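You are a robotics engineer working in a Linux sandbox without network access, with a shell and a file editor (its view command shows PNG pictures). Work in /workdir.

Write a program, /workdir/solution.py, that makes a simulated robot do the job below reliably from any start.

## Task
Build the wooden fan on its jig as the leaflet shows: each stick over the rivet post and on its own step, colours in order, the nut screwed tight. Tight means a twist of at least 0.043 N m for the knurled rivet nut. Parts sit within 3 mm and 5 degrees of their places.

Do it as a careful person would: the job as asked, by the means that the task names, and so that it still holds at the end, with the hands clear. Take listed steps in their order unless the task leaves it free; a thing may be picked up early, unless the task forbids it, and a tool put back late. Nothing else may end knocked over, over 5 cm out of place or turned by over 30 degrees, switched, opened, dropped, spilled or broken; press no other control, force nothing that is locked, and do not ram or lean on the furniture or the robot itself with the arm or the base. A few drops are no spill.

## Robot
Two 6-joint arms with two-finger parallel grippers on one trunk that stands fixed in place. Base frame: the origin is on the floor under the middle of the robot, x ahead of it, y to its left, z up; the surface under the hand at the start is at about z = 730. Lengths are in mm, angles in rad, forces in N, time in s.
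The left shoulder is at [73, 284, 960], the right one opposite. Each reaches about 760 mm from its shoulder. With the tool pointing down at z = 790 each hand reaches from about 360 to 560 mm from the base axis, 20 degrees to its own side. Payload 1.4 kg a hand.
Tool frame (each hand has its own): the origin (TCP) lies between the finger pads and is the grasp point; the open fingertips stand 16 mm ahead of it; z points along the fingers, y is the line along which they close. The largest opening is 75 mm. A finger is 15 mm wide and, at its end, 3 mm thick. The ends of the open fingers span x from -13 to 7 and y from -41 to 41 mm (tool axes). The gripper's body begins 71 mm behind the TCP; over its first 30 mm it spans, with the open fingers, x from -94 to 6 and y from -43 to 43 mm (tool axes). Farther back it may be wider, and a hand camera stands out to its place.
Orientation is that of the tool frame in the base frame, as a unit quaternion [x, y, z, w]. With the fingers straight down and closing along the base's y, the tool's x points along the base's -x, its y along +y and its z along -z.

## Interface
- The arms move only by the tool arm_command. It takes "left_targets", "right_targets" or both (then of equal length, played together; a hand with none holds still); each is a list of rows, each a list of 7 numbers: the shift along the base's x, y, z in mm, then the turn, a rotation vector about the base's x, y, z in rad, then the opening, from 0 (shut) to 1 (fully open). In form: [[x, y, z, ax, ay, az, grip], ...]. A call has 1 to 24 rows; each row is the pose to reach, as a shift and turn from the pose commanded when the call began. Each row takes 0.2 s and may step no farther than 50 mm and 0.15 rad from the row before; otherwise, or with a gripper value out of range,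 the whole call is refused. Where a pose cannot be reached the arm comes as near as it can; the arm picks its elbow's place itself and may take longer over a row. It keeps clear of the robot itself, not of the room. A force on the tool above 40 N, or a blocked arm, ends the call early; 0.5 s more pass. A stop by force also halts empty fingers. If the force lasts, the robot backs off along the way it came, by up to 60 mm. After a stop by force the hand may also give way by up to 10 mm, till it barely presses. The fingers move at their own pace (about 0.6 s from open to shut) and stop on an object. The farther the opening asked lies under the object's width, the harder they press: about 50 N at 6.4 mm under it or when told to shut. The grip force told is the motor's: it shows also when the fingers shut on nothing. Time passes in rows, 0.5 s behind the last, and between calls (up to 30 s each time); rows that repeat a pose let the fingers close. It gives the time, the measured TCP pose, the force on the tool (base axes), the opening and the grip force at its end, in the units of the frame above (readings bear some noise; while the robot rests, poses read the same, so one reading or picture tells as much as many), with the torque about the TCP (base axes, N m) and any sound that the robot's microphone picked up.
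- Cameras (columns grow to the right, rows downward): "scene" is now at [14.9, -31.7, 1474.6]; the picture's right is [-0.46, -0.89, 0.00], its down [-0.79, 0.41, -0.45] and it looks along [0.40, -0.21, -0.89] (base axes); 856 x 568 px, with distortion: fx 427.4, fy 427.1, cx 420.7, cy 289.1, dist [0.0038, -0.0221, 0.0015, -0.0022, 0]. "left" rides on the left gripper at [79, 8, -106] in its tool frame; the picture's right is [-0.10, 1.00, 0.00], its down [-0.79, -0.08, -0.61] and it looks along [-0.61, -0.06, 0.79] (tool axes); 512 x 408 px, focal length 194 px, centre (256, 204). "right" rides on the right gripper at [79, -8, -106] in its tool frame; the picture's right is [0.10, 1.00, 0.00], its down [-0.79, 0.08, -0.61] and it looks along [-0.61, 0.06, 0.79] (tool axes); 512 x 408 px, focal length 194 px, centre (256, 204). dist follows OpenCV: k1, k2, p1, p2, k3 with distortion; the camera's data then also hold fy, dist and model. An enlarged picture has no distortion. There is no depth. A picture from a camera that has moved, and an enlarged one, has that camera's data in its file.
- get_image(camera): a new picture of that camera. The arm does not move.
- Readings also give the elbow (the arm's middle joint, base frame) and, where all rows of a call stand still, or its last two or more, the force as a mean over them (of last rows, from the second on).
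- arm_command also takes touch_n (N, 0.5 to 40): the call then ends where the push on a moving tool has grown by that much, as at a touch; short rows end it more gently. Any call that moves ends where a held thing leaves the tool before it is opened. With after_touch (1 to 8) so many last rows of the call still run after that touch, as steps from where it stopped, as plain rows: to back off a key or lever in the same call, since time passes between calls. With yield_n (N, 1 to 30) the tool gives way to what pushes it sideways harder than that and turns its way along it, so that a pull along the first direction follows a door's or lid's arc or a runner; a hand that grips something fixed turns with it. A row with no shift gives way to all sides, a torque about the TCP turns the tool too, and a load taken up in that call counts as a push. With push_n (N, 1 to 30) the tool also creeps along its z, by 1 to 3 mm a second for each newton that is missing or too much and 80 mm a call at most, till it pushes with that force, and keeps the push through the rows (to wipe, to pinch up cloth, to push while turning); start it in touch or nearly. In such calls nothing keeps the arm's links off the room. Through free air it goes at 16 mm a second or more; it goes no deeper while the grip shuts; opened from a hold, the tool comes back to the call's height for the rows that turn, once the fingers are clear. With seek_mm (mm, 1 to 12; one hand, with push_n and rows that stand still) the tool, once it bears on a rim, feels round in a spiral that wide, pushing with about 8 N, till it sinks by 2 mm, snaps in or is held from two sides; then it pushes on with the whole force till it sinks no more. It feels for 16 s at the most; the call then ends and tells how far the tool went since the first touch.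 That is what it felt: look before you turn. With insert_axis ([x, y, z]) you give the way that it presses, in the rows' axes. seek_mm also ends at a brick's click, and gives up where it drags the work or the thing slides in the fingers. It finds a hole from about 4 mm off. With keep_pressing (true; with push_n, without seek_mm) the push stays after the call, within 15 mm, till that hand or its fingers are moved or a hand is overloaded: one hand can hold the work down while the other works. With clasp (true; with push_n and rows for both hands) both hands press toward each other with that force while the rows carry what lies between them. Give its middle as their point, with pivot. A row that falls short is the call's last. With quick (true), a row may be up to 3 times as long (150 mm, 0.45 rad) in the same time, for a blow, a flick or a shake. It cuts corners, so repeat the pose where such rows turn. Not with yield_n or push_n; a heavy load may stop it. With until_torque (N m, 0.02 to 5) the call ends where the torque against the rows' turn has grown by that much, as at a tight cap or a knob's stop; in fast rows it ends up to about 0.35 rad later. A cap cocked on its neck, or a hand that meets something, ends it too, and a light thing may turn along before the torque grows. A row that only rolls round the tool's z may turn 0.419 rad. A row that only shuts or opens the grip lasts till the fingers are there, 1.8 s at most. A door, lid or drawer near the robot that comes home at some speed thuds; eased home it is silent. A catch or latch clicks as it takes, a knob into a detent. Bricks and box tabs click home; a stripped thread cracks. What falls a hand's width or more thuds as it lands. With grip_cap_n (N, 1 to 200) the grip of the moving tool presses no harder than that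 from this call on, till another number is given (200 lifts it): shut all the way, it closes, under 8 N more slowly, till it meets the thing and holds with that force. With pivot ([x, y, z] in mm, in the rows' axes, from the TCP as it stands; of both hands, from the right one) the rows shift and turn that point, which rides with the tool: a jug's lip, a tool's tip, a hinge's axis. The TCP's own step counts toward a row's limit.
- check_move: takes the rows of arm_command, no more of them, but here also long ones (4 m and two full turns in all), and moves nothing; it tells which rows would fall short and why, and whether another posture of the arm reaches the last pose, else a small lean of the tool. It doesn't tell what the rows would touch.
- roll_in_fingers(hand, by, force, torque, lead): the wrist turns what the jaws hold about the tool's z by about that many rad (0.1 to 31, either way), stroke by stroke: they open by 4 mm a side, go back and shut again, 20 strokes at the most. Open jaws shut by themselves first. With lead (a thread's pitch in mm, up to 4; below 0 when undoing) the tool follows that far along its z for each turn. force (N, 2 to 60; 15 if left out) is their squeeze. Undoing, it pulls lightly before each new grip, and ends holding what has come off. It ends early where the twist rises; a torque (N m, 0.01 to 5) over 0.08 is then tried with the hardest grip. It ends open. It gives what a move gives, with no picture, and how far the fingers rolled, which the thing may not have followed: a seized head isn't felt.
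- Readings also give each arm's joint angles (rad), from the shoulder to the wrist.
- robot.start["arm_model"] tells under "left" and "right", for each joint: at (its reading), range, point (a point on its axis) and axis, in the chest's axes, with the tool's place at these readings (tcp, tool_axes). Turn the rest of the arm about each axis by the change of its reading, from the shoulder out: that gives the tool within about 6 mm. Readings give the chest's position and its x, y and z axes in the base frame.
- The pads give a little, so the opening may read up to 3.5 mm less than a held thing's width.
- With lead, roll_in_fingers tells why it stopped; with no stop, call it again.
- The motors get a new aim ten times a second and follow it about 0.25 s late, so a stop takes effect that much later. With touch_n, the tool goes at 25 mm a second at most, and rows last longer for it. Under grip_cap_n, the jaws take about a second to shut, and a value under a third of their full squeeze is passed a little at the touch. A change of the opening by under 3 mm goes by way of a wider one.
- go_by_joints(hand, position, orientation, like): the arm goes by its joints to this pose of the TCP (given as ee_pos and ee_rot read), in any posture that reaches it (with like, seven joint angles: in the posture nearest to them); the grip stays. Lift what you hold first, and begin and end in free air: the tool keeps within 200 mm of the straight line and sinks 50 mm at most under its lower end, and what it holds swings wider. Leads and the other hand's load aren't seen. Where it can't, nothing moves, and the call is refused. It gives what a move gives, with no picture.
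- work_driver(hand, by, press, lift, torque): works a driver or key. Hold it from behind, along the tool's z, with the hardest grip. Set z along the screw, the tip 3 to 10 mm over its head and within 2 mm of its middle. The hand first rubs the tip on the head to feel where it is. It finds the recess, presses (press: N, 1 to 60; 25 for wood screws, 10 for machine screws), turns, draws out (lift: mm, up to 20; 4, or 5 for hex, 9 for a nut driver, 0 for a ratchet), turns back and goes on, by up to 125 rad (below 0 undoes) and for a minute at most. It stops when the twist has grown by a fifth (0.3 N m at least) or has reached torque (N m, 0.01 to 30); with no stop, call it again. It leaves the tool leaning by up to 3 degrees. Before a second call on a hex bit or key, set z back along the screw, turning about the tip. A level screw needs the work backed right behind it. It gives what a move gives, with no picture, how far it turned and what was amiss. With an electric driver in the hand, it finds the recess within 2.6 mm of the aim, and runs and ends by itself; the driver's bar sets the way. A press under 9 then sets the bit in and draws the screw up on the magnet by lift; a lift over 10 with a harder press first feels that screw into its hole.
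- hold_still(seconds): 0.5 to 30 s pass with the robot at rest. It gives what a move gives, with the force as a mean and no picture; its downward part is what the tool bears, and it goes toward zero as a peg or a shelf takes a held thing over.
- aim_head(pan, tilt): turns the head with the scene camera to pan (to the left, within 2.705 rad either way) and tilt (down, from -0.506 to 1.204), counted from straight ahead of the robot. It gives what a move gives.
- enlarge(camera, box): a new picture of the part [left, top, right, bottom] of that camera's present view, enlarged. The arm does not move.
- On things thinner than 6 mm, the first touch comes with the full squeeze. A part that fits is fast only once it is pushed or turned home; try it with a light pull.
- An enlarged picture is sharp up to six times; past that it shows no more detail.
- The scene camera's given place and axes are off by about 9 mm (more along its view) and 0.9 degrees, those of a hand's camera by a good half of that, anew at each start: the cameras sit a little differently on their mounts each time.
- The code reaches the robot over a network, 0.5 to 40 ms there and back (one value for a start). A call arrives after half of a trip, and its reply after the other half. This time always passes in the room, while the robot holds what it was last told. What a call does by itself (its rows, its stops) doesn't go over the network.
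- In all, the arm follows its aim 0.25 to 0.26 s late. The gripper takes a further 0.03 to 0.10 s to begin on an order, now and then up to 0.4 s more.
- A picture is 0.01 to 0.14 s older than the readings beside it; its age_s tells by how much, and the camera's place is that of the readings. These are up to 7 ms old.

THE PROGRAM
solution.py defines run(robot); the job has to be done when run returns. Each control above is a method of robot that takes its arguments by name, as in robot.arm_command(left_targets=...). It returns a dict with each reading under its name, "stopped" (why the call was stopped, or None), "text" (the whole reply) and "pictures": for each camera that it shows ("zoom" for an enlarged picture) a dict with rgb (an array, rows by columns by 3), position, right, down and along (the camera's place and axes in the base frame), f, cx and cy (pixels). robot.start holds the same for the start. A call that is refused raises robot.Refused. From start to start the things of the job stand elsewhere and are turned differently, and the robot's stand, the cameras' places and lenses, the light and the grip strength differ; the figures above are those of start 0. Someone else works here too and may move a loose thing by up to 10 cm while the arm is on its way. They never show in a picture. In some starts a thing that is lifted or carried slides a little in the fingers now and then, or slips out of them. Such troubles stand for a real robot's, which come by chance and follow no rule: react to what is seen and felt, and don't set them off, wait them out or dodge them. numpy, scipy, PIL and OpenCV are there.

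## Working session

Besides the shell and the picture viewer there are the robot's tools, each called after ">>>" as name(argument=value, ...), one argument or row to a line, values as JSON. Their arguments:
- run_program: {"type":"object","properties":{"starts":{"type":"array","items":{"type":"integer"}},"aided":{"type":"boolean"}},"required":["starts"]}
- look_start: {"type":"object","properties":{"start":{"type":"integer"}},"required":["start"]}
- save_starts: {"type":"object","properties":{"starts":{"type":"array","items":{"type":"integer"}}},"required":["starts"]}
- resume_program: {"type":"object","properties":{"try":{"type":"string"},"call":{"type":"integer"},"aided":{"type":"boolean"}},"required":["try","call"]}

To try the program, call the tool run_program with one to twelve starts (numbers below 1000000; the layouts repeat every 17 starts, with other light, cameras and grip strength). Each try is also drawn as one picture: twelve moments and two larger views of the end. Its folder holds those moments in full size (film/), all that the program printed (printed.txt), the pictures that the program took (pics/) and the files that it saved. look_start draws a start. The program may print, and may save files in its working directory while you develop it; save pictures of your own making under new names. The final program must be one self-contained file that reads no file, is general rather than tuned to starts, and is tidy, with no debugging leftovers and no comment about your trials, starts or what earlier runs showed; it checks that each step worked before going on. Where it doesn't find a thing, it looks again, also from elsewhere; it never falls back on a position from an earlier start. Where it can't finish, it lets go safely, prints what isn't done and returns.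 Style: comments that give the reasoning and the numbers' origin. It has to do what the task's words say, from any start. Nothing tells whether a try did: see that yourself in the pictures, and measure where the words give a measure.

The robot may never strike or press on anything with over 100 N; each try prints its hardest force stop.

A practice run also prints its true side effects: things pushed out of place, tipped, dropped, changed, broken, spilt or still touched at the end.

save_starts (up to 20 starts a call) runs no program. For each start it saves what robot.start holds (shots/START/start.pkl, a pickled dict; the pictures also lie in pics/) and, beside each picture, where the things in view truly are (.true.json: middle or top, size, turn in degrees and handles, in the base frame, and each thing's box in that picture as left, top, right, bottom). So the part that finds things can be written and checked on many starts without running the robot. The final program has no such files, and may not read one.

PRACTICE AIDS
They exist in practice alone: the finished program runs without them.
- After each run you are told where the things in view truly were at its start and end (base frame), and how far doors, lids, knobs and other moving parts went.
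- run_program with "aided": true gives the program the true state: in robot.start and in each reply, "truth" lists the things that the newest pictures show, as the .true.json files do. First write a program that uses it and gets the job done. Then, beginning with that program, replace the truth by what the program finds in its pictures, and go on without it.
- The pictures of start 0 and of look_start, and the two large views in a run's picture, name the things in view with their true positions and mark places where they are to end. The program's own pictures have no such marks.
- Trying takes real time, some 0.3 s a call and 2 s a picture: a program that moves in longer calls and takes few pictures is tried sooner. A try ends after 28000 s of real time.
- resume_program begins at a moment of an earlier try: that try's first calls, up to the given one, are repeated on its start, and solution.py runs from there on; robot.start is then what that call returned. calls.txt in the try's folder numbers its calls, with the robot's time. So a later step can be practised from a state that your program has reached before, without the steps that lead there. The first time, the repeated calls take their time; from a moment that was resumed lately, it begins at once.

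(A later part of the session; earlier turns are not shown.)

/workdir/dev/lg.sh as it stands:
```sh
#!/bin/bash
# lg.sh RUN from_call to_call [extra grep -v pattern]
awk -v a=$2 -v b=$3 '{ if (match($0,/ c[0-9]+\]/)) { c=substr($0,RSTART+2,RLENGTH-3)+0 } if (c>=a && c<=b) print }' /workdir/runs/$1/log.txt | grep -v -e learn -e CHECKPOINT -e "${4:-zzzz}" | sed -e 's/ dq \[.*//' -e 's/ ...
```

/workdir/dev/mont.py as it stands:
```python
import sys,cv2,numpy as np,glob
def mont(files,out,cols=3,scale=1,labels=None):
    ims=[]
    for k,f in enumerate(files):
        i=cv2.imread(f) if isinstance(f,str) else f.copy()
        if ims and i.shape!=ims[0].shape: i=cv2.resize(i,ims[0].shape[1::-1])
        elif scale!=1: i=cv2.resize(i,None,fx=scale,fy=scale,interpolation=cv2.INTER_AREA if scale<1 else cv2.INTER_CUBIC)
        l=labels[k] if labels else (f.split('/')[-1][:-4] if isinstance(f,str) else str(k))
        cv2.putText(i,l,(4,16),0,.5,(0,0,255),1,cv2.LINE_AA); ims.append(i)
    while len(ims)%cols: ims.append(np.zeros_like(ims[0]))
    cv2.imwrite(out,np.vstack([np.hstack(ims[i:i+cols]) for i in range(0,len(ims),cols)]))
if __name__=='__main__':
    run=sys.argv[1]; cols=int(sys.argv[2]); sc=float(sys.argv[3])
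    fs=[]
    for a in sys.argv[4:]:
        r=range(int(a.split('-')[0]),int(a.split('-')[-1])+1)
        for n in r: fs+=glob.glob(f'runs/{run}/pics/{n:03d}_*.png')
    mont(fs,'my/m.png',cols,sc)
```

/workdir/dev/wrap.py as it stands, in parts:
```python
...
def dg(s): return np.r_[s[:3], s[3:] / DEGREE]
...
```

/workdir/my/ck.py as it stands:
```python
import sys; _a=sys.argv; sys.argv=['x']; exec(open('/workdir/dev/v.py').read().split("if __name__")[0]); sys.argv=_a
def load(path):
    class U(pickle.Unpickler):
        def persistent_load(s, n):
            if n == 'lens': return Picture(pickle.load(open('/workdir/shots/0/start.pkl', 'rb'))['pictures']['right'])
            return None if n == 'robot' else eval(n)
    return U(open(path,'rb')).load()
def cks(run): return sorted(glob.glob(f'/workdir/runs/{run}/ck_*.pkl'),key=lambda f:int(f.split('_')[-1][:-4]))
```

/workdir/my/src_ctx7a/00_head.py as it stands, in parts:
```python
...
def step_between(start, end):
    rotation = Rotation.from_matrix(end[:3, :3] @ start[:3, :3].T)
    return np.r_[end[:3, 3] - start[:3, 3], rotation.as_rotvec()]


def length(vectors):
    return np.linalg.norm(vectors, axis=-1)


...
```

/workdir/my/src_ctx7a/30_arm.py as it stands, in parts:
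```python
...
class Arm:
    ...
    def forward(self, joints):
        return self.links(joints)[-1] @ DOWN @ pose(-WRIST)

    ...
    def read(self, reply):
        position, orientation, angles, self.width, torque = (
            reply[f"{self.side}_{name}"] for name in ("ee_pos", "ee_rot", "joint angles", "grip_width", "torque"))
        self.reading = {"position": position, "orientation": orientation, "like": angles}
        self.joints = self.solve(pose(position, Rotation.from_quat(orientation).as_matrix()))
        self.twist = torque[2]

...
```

```bash
cd /workdir; grep settle runs/032_start143/log.txt | awk '{c=substr($0,index($0," c")+2)+0} c>=333 && c<=372' | sed -e 's/  */ /g' -e 's/^\[ *[0-9.]* /[/' | cut -c1-150; cat > my/k2.py <<'E'
exec(open('/workdir/my/ck.py').read())
for run in ('032_start143','032_start139'):
    P=pickle.load(open(f'/workdir/runs/{run}/pecks.pkl','rb'))
    job=load(cks(run)[-1]); n=0
    for side,q,sent,goal,ways,above in P:
        a=job.arms[side=='right']; m=step_between(a.forward(goal),a.forward(q))
        if run[-3:]=='143' and length(m[:3])>3 and n<8:
            n+=1; print(side,'q',q.round(2),'travel',((goal-above)*1e3).round(),'lead',((sent-goal)*1e3).round(),'trail',((sent-q)*1e3).round())
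for run in sorted(glob.glob('/workdir/runs/032*')):
    P=pickle.load(open(run+'/pecks.pkl','rb')); job=load(cks(run.split('/')[-1])[-1]); out=[]
    for side in ('left','right'):
        a=job.arms[side=='right']; m=np.array([step_between(a.forward(p[3]),a.forward(p[1]))[:3] for p in P if p[0]==side])
        if len(m): out.append(f'{side} n={len(m)} med {np.median(np.abs(m),axis=0).round(1)} p90 {np.percentile(np.abs(m),90,axis=0).round(1)}')
    print(run[-3:],*out)
E
python3 my/k2.py; dev/lg.sh 032_start139 1246 1275 | grep -e 'in hand' -e MISS -e sink -e post -e fit | cut -c1-110 | head -34
```

```text
[c336] settle miss(read) [ 2.58 -2.32 3.42 -0.21 0.19 -0.63] dq [ -1.87 11.41 -38.07 29.46 -5.63 -8.26] [ 1 1 1 -1 1 1]
[c338] settle miss(read) [ 4.07 -0.89 6.85 -0.12 -0.58 -0.13] dq [ -0.3 -1.47 -23.74 14.83 -1.04 -1.86] [ 1 1 1 -1 1 1]
[c340] settle miss(read) [ 1.95 1.05 4.19 0.15 -0.16 -0.17] dq [ 1.72 -0.41 -15.55 13.54 2.16 -5.21] [ 1 1 1 -1 1 1]
[c342] settle miss(read) [ 4.3 -1.24 5.38 0.06 -0.56 -0.12] dq [ -1.92 3.71 -27.59 14.4 2.31 -0.62] [ 1 1 1 -1 1 1]
[c365] settle miss(read) [ 1.22 0.5 6.54 -0.12 -0.84 0.58] dq [ 0.36 -19.38 15.45 -11.29 2.25 9.47] [ 1 1 1 -1 1 1]
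[c367] settle miss(read) [ 1.62 0.23 4.99 -0.23 -0.36 0.26] dq [ 1.39 -7.22 -5.03 5.35 -2.27 3.85] [ 1 1 1 -1 1 1]
[c369] settle miss(read) [-1.68 1.2 0.26 0.04 0.1 0.19] dq [ 1.47 -7.02 12.5 -3.67 0.91 1.63] [ 1 1 1 -1 1 1]
[c371] settle miss(read) [ 1.4 -0.18 4.4 -0.15 -0.44 0.22] dq [ 0.14 -8.43 0.42 -0.13 -0.67 3.99] [ 1 1 1 -1 1 1]
left q [-0.66  0.95  0.91 -1.92 -0.    1.42] travel [  0.  26.  33. -59.   0.   0.] lead [ 5. 16.  9. -8.  9.  8.] trail [ 1. 28.  1. -4.  7. 11.]
left q [-0.1   0.97  1.06 -2.07  0.14 -1.54] travel [  0.  37.  15. -52.   0.   0.] lead [ 5. 16.  9. -8.  9.  8.] trail [ 5. 26.  4. -5. 10. 10.]
right q [-0.09  0.68  1.56 -2.26 -0.14 -1.58] travel [  0.  47.  16. -63.   0.   0.] lead [ 6. 16. 10. -7.  9.  8.] trail [  8.   8.  31. -25.  11.  15.]
right q [ 0.59  0.93  0.9  -1.98 -0.08 -0.69] travel [  0.  24.  37. -61.   0.   0.] lead [ 6. 16. 10. -8.  9.  8.] trail [  8.  21.  17. -12.  15.  14.]
right q [-0.14  1.15  0.67 -2.03  0.01 -1.53] travel [  0.  31.  21. -52.   0.   0.] lead [ 6. 15. 11. -9.  9.  9.] trail [  8.   4.  49. -38.  15.  17.]
right q [-0.13  1.14  0.69 -2.05  0.01 -1.52] travel [  0.  31.  21. -52.   0.   0.] lead [  7.   8.  20. -18.  13.  14.] trail [  7.  10.  43. -32.  14.  16.]
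right q [-0.13  1.14  0.71 -2.05  0.01 -1.53] travel [  0.  31.  21. -52.   0.   0.] lead [  7.   9.  22. -19.  13.  15.] trail [  5.   9.  37. -33.  11.  20.]
right q [-0.14  1.14  0.7  -2.05  0.01 -1.52] travel [  0.  31.  21. -52.   0.   0.] lead [  7.   9.  22. -20.  12.  16.] trail [  8.   5.  50. -35.  10.  17.]
136 left n=10 med [1.  0.3 1.5] p90 [1.6 1.  2.1] right n=40 med [2.  1.3 4.4] p90 [3.  1.9 5.8]
137 left n=28 med [0.6 0.2 0.5] p90 [1.1 0.8 2.1] right n=28 med [0.6 0.4 0.5] p90 [1.5 1.1 1.7]
138 left n=38 med [0.5 0.3 0.7] p90 [1.  0.8 2.3] right n=33 med [0.4 0.4 0.5] p90 [1.  0.8 1.8]
139 left n=640 med [1.3 0.8 2.6] p90 [2.7 2.  5.4] right n=61 med [0.4 0.5 0.9] p90 [1.1 1.5 2.6]
140 left n=39 med [0.5 0.5 0.8] p90 [1.  1.  2.5] right n=31 med [0.5 0.4 0.6] p90 [1.1 0.9 1.3]
141 left n=62 med [0.5 0.5 0.8] p90 [1.3 1.5 1.8] right n=38 med [0.6 0.6 1. ] p90 [1.6 1.6 2.4]
142 left n=42 med [0.4 0.6 0.9] p90 [1.1 1.  2.9] right n=43 med [0.5 0.4 0.9] p90 [0.9 0.7 2.1]
143 left n=36 med [0.4 0.4 0.7] p90 [1.1 1.6 1.8] right n=15 med [1.8 0.7 3.4] p90 [3.6 1.4 6.2]
144 left n=34 med [0.5 0.6 0.6] p90 [1.3 1.2 2.1] right n=36 med [0.5 0.4 0.4] p90 [1.3 0.9 1.7]
145 left n=35 med [0.4 0.4 0.7] p90 [0.9 0.7 2.2] right n=36 med [0.5 0.5 0.5] p90 [1.3 1.1 2.2]
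147 left n=37 med [0.4 0.4 1.3] p90 [1.6 0.9 2.9] right n=39 med [0.4 0.3 0.6] p90 [0.8 0.8 1.8]
149 left n=3 med [0.4 0.3 1.1] p90 [0.4 0.6 1.5] right n=81 med [1.5 0.6 3.9] p90 [2.3 1.3 7.1]
[c1246] fit786 jig q=0.90 n=290 r=17 [-0.13 -1.88 -0.43 -0.04 -0.16 -0.33]
[c1247] fit787 WASHER q=0.78 n=112 r=3 [-0.22 -0.85 -0.24 0.27 0.63 -0.05]
[c1247] in hand [-1.28 -0.24 11.04 0.39 -0.36 44.89] 14.8
[c1248] fit788 other q=1.00 n=37 r=2 [-0.67 -0.35 0.01 0. -0.01 0. ]
[c1248] post [-0.67 -0.35] 1.0 37
[c1250] fit789 jig q=0.91 n=246 r=7 [ 0.11 1.66 -0.48 0.03 -0. 0.52]
[c1250] MISS [-1.97 0.17 -3.13 0.37 0.51 -0.61]
[c1252] fit790 jig q=0.89 n=244 r=5 [ 0.43 -0.08 -0.16 0.04 -0.13 0.05]
[c1252] MISS [-3.09 2.76 -2.98 0.41 0.56 -0.18]
[c1254] fit791 jig q=0.91 n=244 r=5 [-0.31 0.11 -0.2 0. 0.08 -0.11]
[c1254] MISS [-2.01 1.8 -3.06 0.58 0.48 0.02]
[c1256] fit792 jig q=0.91 n=244 r=5 [-0.11 -0.07 -0.03 -0.02 0.02 0. ]
[c1256] MISS [-2.25 2.33 -3.05 0.51 0.54 -0.22]
[c1257] sink miss(read) [-1.4 2.77 8.08 0.93 0.14 0.01] F [-1.4, -1.3, 14.4]
[c1258] fit793 jig q=0.90 n=239 r=5 [-0.22 -0.11 -0.74 0.05 0.05 -0.05]
[c1259] fit794 WASHER q=0.86 n=110 r=3 [-0.01 0.01 0.02 -0.01 0.23 -0.01]
[c1259] in hand [-1.27 -0.25 11.02 0.6 -0.45 44.9 ] 14.8
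[c1259] MISS [-1.26 3.1 -1.2 0.87 0.31 0.06]
[c1261] fit795 jig q=0.90 n=241 r=5 [-0.02 -0.39 0.87 0.01 -0.05 0.01]
[c1261] MISS [-2.21 2.96 -2.94 0.54 0.35 -0.03]
[c1263] fit796 jig q=0.91 n=243 r=5 [ 0.34 0.18 0.12 -0.01 -0.04 0.04]
[c1263] MISS [-2.52 1.5 -3.06 0.47 0.47 -0.39]
[c1265] fit797 jig q=0.90 n=245 r=5 [-0.03 0.38 0. -0.02 -0. 0.07]
[c1265] MISS [-1.49 1.77 -3.14 0.08 0.23 -0.22]
[c1267] fit798 jig q=0.90 n=244 r=5 [-0.01 0. -0.05 0.01 0.02 0.04]
[c1267] MISS [-1.71 1.72 -3.06 0.23 0.36 -0.25]
[c1268] sink miss(read) [-0.7 2.2 7.84 0.49 -0.04 -0.1 ] F [-2.0, -0.9, 12.0]
[c1269] fit799 jig q=0.92 n=240 r=5 [-0.24 -0.34 -0.91 -0.05 0.04 -0.14]
[c1270] fit800 WASHER q=0.81 n=112 r=3 [-0. 0.04 0.1 -0.01 0.01 -0.04]
[c1270] in hand [-1.22 -0.25 10.93 0.61 -0.46 44.94] 14.8
[c1270] MISS [-0.5 2.63 -1.16 0.53 -0.07 0. ]
[c1272] fit801 jig q=0.90 n=243 r=5 [ 0.4 0.24 0.71 -0.01 -0.02 0.1 ]
[c1272] MISS [-2.34 2.35 -2.95 0.62 0.35 -0.25]
[c1274] fit802 jig q=0.90 n=243 r=5 [-0.11 0.02 0.08 -0.02 0.01 -0.09]
```

```bash
cd /workdir; cat > my/k3.py <<'E'
exec(open('/workdir/my/ck.py').read())
for run in sorted(glob.glob('/workdir/runs/032*')):
    P=pickle.load(open(run+'/pecks.pkl','rb'))
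    for side in ('left','right'):
        R=[p for p in P if p[0]==side][:60]
        if len(R)<5: continue
        tr=np.array([p[2]-p[1] for p in R])*1e3; w=np.array([p[4] for p in R]); out=[]
        for j in range(6):
            s=''
            for k in (1,-1):
                t=tr[w[:,j]==k,j]
                if len(t)>2: s+=f"{'+' if k>0 else ' /'}{np.median(t):.0f}({1.48*np.median(np.abs(t-np.median(t))):.0f})"
            out.append(f'{s:17s}' if j in (1,2,3) else f'{s:8s}')
        print(run[-3:],side[0],*out)
P=pickle.load(open('/workdir/runs/032_start139/pecks.pkl','rb'))
R=[p for p in P if p[0]=='left']
for side,q,sent,goal,ways,above in R[:3]+R[330:333]+R[480:483]:
    print('q',q.round(2),'travel',((goal-above)*1e3).round(),'lead',((sent-goal)*1e3).round(),'trail',((sent-q)*1e3).round())
P=pickle.load(open('/workdir/runs/032_start136/pecks.pkl','rb'))
R=[p for p in P if p[0]=='right']
for side,q,sent,goal,ways,above in R[:12:2]:
    print('q',q.round(2),'travel',((goal-above)*1e3).round(),'lead',((sent-goal)*1e3).round(),'trail',((sent-q)*1e3).round())
E
python3 my/k3.py
```

```text
136 l +4(2)    +22(5)            +10(15)            /-12(7)          +8(3)    +8(2)   
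136 r +4(1)    +43(3)            +14(4)             /-44(4)          +11(3)   +4(4)   
137 l +4(1)    +25(4)            +7(4)              /-5(4)           +9(2)    +10(2)  
137 r +3(2)    +18(5)            +10(3)             /-8(3)           +11(3)   +8(2)   
138 l +5(1)    +23(4)            +9(7)              /-9(5)           +12(2)   +7(2)   
138 r +5(1)    +21(4)            +12(5)             /-12(5)          +9(2)    +8(1)   
139 l +5(2)    +35(7)            +17(6)             /-32(14)         +12(2)   +7(3)   
139 r +5(2)    +24(6)            +8(5)              /-9(3)           +11(3)   +9(3)   
140 l +5(1)    +25(4)            +7(6)              /-7(4)           +12(3)   +7(3)   
140 r +4(2)    +17(3)            +9(2)              /-7(3)           +12(2)   +11(3)  
141 l +6(2)    +23(5)            +10(6)             /-11(6)          +11(2)   +6(3)   
141 r +2(1)    +25(4)            +8(6)              /-4(5)           +11(3)   +10(2)  
142 l +7(1)    +23(3)            +12(5)             /-13(5)          +9(2)    +7(2)   
142 r +5(1)    +21(3)            +11(8)             /-11(7)          +8(3)    +7(3)   
143 l +4(2)    +23(4)            +8(5)              /-9(5)           +11(2)   +9(1)   
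143 r +7(1)    +13(8)            +28(13)            /-22(8)          +12(2)   +14(4)  
144 l +5(2)    +24(4)            +8(6)              /-8(4)           +11(2)   +9(2)   
144 r +3(2)    +18(5)            +12(4)             /-13(5)          +12(2)   +9(2)   
145 l +5(1)    +23(4)            +9(4)              /-10(4)          +9(3)    +9(2)   
145 r +7(2)    +22(5)            +12(4)             /-14(4)          +12(2)   +11(4)  
147 l +5(1)    +23(3)            +10(9)             /-13(8)          +10(3)   +11(2)  
147 r +7(2)    +22(5)            +7(4)              /-11(5)          +9(2)    +7(2)   
149 r +5(1)    +35(6)            +25(8)             /-39(10)         +13(2)   +10(2)  
q [ 0.48  0.94  1.01 -1.92  0.14 -0.96] travel [  0.  32.  25. -56.   0.   0.] lead [ 5. 16. 10. -8.  9.  8.] trail [ 5. 28.  4. -5. 13. 11.]
q [ 0.48  0.96  1.   -1.91  0.14 -0.96] travel [  0.  32.  24. -56.   0.   0.] lead [ 5. 24.  6. -6. 12. 10.] trail [ 5. 24. 10. -6. 14.  9.]
q [-0.61  0.54  1.7  -2.18  0.07 -0.66] travel [  0.  45.  24. -69.   0.   0.] lead [ 5. 16.  9. -7.  9.  8.] trail [ 5. 20.  9. -8. 14.  7.]
q [-0.54  0.42  1.88 -2.34 -0.07 -1.  ] travel [  0.  52.  26. -77.   0.   0.] lead [  5.  30.  19. -22.  12.   6.] trail [  7.  38.  18. -40.  11.   4.]
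q [-0.54  0.42  1.88 -2.33 -0.07 -1.  ] travel [  0.  52.  26. -77.   0.   0.] lead [  5.  30.  19. -22.  12.   6.] trail [  5.  35.  19. -42.  12.   7.]
q [-0.54  0.42  1.88 -2.34 -0.07 -1.  ] travel [  0.  51.  26. -77.   0.   0.] lead [  5.  30.  19. -22.  12.   6.] trail [  4.  35.  19. -39.  14.   7.]
q [-0.65  0.5   1.71 -2.24  0.   -0.77] travel [  0.  44.  27. -71.   0.   0.] lead [  5.  28.  16. -20.  11.   7.] trail [ 10.  31.   9. -18.   1.   4.]
q [-0.65  0.51  1.71 -2.25 -0.   -0.77] travel [  0.  44.  27. -72.   0.   0.] lead [  5.  28.  16. -20.  11.   7.] trail [ 8. 20. 10. -9.  9.  9.]
q [-0.64  0.51  1.71 -2.25 -0.01 -0.77] travel [  0.  44.  27. -72.   0.   0.] lead [  5.  28.  16. -20.  11.   7.] trail [ 7. 22.  8. -9. 11.  4.]
q [ 0.24  0.08  2.42 -2.53 -0.01 -0.91] travel [   0.   87.   31. -119.    0.    0.] lead [ 6. 16. 10. -8.  9.  8.] trail [-0. 16.  8. -9.  9.  9.]
q [-0.86  0.67  1.59 -2.32 -0.02  0.92] travel [  0.  48.  15. -63.   0.   0.] lead [ 6. 16. 10. -8.  8.  8.] trail [ 4. 17. 11. -6.  9. 12.]
q [ 0.27  0.35  1.94 -2.33 -0.01 -0.2 ] travel [  0.  51.  29. -80.   0.   0.] lead [  5.  15.  12. -10.  10.  10.] trail [ 1. 16. 10. -8. 10.  7.]
q [-0.52  0.84  1.29 -2.17 -0.03 -0.91] travel [  0.  41.  16. -56.   0.   0.] lead [  5.  21.  11. -10.   9.   8.] trail [ 6. 22.  8. -8.  8. 11.]
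q [ 0.56  0.49  1.92 -2.51 -0.28  0.28] travel [  0.  61.  15. -75.   0.   0.] lead [ 5. 16. 10. -8.  8.  9.] trail [  4.  33.  15. -40.  14.   9.]
q [ 0.56  0.49  1.93 -2.51 -0.27  0.29] travel [  0.  61.  15. -75.   0.   0.] lead [  4.  24.  14. -16.  10.   8.] trail [  6.  44.  14. -42.  10.   1.]
```

```bash
cd /workdir; grep ' CAL ' runs/032_start1{36,43}/log.txt | cut -c1-120; dev/lg.sh 032_start136 100 150 | grep -e PLAN -e 'in hand' -e MISS -e sink -e ' post ' -e settle| cut -c1-110 | sed -n '8,40p'; python3 dev/v.py 032_start143 3 0.8 f217 f218 f221
```

```text
runs/032_start136/log.txt:[   8.2 c5] CAL right True [  82.58   -2.53 -102.94]
runs/032_start136/log.txt:[  26.2 c35] CAL left True [  77.07    8.86 -109.78]
runs/032_start143/log.txt:[   7.0 c5] CAL right True [  83.17   -9.02 -102.07]
runs/032_start143/log.txt:[  22.8 c35] CAL left True [  83.71    3.5  -111.59]
[c112] in hand [-0.16 -0.04 11.87 0.09 -0.44 0.17] 14.8
[c112] MISS [ 0.3 0.73 -10.01 0.22 0.02 0.11]
[c113] sink miss(read) [-0.2 0.68 0.29 0.34 -0.09 0.22] F [0.1, -0.7, 4.7]
[c117] PLAN 14 16.3 guard [ 446.41 -435.1 751.31] right [0. 0. 0.] [0. 0. 7.5] 69 True
[c120] settle miss(read) [ 0.99 -0.11 3. -0.14 -0.21 0.08]
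[c122] settle miss(read) [-0. -0.39 0.15 0.01 -0.1 -0.29]
[c129] in hand [35.96 -0.07 10.24 0.05 -0.23 0. ] 10.7
[c130] post [0.21 0.92] 1.0 29
[c131] settle miss(read) [-0.07 0.41 0.6 -0.04 -0.09 0.21]
[c132] MISS [ 0.49 0.13 0.65 -0.1 -0.15 0.25]
[c133] sink miss(read) [-1.08 -0.38 -0.14 -0.3 0.12 0.25] F [-0.2, -0.4, 1.4]
[c135] in hand [35.92 -0.04 10.08 0.12 -0.07 0.04] 10.7
[c135] MISS [ -0.95 -0.25 -10.01 -0.39 0.06 0.3 ]
[c136] sink miss(read) [-0.2 0.1 0.54 -0.23 0.04 0.29] F [-0.4, -0.1, 1.1]
[c140] PLAN 13 10.0 red [334.93 154.99 750.46] left [-9.98 7.98 -0.7 ] [0. 0. 9.7] 56 True
[c145] settle miss(read) [-1.1 -0.11 1.78 -0.08 0.22 0.1 ]
[c147] settle miss(read) [ 1.3 0.89 0.35 -0.19 -0.19 0.05]
```

View /workdir/my/m.png

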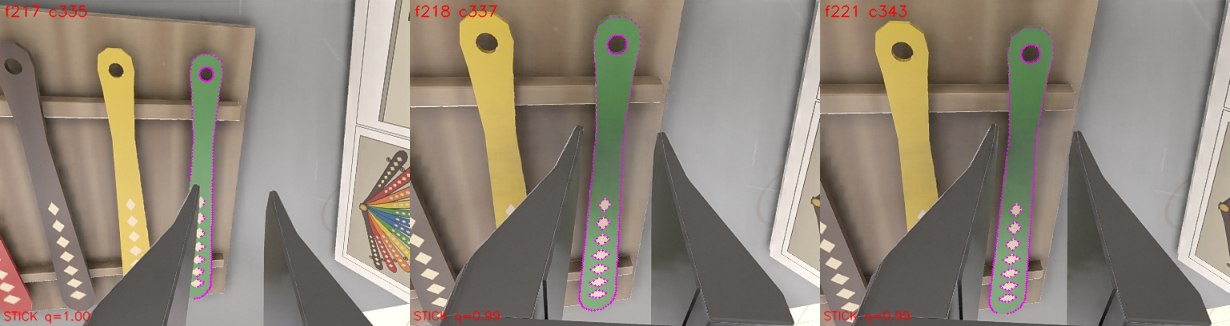

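```bash
cd /workdir; cat > my/k4.py <<'E'
exec(open('/workdir/my/ck.py').read())
F=np.array([5,22,10,9.5,11,9])*1e-3
for run in sorted(glob.glob('/workdir/runs/032*')):
    P=pickle.load(open(run+'/pecks.pkl','rb')); job=load(cks(run.split('/')[-1])[0])
    for side in ('left','right'):
        a=job.arms[side=='right']; R=[p for p in P if p[0]==side][:25]
        if len(R)<5: continue
        m=np.array([dg(step_between(a.forward(p[2]),a.forward(p[1]+p[4]*F))) for p in R])
        print(run[-3:],side[0],'median',np.median(m,axis=0).round(1),'mad',(1.48*np.median(np.abs(m-np.median(m,axis=0)),axis=0)).round(1))
        if run[-3:]=='143' and side=='right': print(m[:7].round(1))
E
python3 my/k4.py; grep -e CALL -e SEARCHED runs/032_start143/log.txt | head -12 | cut -c1-150
```

```text
136 l median [ 0.2  0.5  1.8  0.1 -0.2  0.1] mad [1.7 0.8 1.  0.1 0.2 0.1]
136 r median [-1.1 -0.4  7.1 -0.3  0.4  0.3] mad [0.9 0.8 0.8 0.3 0.2 0.1]
137 l median [ 0.4  0.3  0.1 -0.1 -0.2 -0. ] mad [1.4 0.6 0.9 0.1 0.3 0.2]
137 r median [-0.6  0.5 -1.2  0.   0.2  0.1] mad [1.  0.4 1.2 0.1 0.2 0.1]
138 l median [ 0.3 -0.1  0.7 -0.1 -0.   0.1] mad [0.5 0.4 0.9 0.1 0.2 0.1]
138 r median [0.3 0.2 0.2 0.  0.  0. ] mad [0.9 0.5 1.2 0.2 0.2 0.1]
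139 l median [-0.3  0.1  5.1  0.   0.2  0.1] mad [0.7 0.4 3.5 0.2 0.1 0.1]
139 r median [ 0.1 -0.3  2.3  0.2 -0.  -0.2] mad [0.8 0.5 0.5 0.1 0.2 0.1]
140 l median [-0.1  0.2  0.1 -0.1 -0.   0.1] mad [0.5 0.6 0.7 0.1 0.1 0.1]
140 r median [-0.6  0.  -1.4 -0.1  0.2 -0. ] mad [1.1 0.9 1.  0.2 0.3 0.1]
141 l median [-0.4 -0.4  0.5 -0.  -0.1  0.2] mad [0.9 0.7 0.9 0.1 0.3 0.1]
141 r median [ 0.6  1.5  1.7  0.2 -0.3  0.1] mad [0.9 1.  0.9 0.3 0.3 0.1]
142 l median [-0.1 -0.5  0.9  0.1 -0.   0. ] mad [0.8 0.8 1.2 0.1 0.2 0.1]
142 r median [-0.2  0.  -0.2  0.1  0.1  0.2] mad [0.8 0.7 1.5 0.2 0.2 0.1]
143 l median [ 0.3  1.   0.3  0.  -0.1  0.1] mad [0.8 1.1 1.  0.1 0.1 0.1]
143 r median [ 2.  -0.9  1.2 -0.   0.1 -0.5] mad [1.3 0.5 1.3 0.1 0.3 0.2]
[[ 2.  -1.1 -1.1  0.   0.5 -0.5]
 [ 1.5 -1.3 -1.9 -0.   0.3 -0.5]
 [ 2.2 -0.9 -1.2 -0.1  0.2 -0.6]
 [ 2.3 -0.6  1.3 -0.  -0.3 -0.4]
 [ 3.4 -0.9  1.2  0.1  0.1 -0.5]
 [ 2.9 -1.   1.7 -0.2 -0.1 -0.4]
 [ 2.6  0.   1.1 -0.2 -0.2 -0.3]]
144 l median [ 0.2 -0.5  0.8 -0.1 -0.1 -0. ] mad [0.9 0.7 1.  0.2 0.2 0.1]
144 r median [-0.8  0.1 -0.7 -0.1  0.1  0.2] mad [0.8 0.6 1.3 0.2 0.4 0.1]
145 l median [ 0.1  0.3  0.6  0.1 -0.  -0. ] mad [0.7 0.4 0.8 0.1 0.2 0.1]
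145 r median [ 0.8 -0.8  1.3 -0.  -0.1 -0.3] mad [0.8 0.8 1.6 0.1 0.2 0.4]
147 l median [-0.2  0.1  0.3  0.   0.  -0.1] mad [1.  0.6 1.5 0.2 0.2 0.1]
147 r median [-1.6 -0.7 -0.6  0.   0.3  0.1] mad [0.7 0.5 0.7 0.2 0.2 0.1]
149 r median [ 1.1  0.1 10.7 -0.1 -0.1 -0.1] mad [0.7 0.4 0.9 0.1 0.1 0.1]
[   7.0 c18] SEARCHED right [ 327.58 -298.96  972.34] missing ['blue', 'green', 'guard', 'orange', 'post', 'red', 'washer', 'yellow'] [('washer', [344
[  13.1 c32] SEARCHED right [ 309.26 -132.45  971.23] missing ['blue', 'green', 'guard', 'orange', 'red', 'washer', 'yellow'] [('washer', [346.0, -405
[  22.8 c48] SEARCHED left [328.56 300.39 970.78] missing [] [('washer', [345.0, -406.0, 750.0]), ('nut', [371.0, -272.0, 750.0]), ('post', [308.0, 12
[  28.1 c62] SEARCHED left [307.91 134.47 971.76] missing [] [('washer', [345.0, -406.0, 750.0]), ('nut', [371.0, -272.0, 750.0]), ('post', [309.0, 12
[ 202.6 c168] CALL arm_command {} left joints allow a turn about the tool's z of: [1.047, -3.142] | stopped in row 11 (left hand): the held thing left
[ 206.5 c172] CALL go_by_joints {'hand': 'left', 'position': [423.5, 271.4, 854.9], 'orientation': [0.54, 0.841, 0.033, -0.024], 'like': [0.211, 0.552
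[ 210.8 c186] SEARCHED left [377.88 300.99 928.6 ] missing [] [('washer', [346.0, -406.0, 750.0]), ('nut', [372.0, -271.0, 750.0])]
[ 479.0 c348] CALL go_by_joints {'hand': 'right', 'position': [617.8, -330.3, 861.3], 'orientation': [0.733, 0.672, 0.074, 0.081], 'like': [-0.136, 1.
[ 483.8 c362] SEARCHED right [ 380.51 -350.43  929.4 ] missing [] [('washer', [345.0, -406.0, 750.0]), ('nut', [371.0, -271.0, 750.0])]
[ 513.5 c377] CALL go_by_joints {'hand': 'right', 'position': [628.3, -330.6, 851.5], 'orientation': [0.791, 0.596, 0.082, 0.107], 'like': [-0.117, 1.
[ 517.4 c391] SEARCHED right [ 381.21 -349.21  930.16] missing [] [('washer', [346.0, -406.0, 750.0]), ('nut', [371.0, -271.0, 750.0])]
[ 524.0 c394] CALL go_by_joints {'hand': 'right', 'position': [378.7, -351.4, 929.0], 'orientation': [0.363, 0.925, -0.01, 0.11], 'like': [-0.201, 0.1
```

```bash
cd /workdir; wc -l src/*
```

```text
   69 src/00_head.py
  132 src/10_shapes.py
  162 src/20_vision.py
  211 src/30_arm.py
   48 src/35_kinds.py
  100 src/40_world.py
  101 src/45_search.py
  110 src/50_plan.py
  181 src/55_eyes.py
  217 src/60_hands.py
  230 src/70_job.py
 1561 total
```

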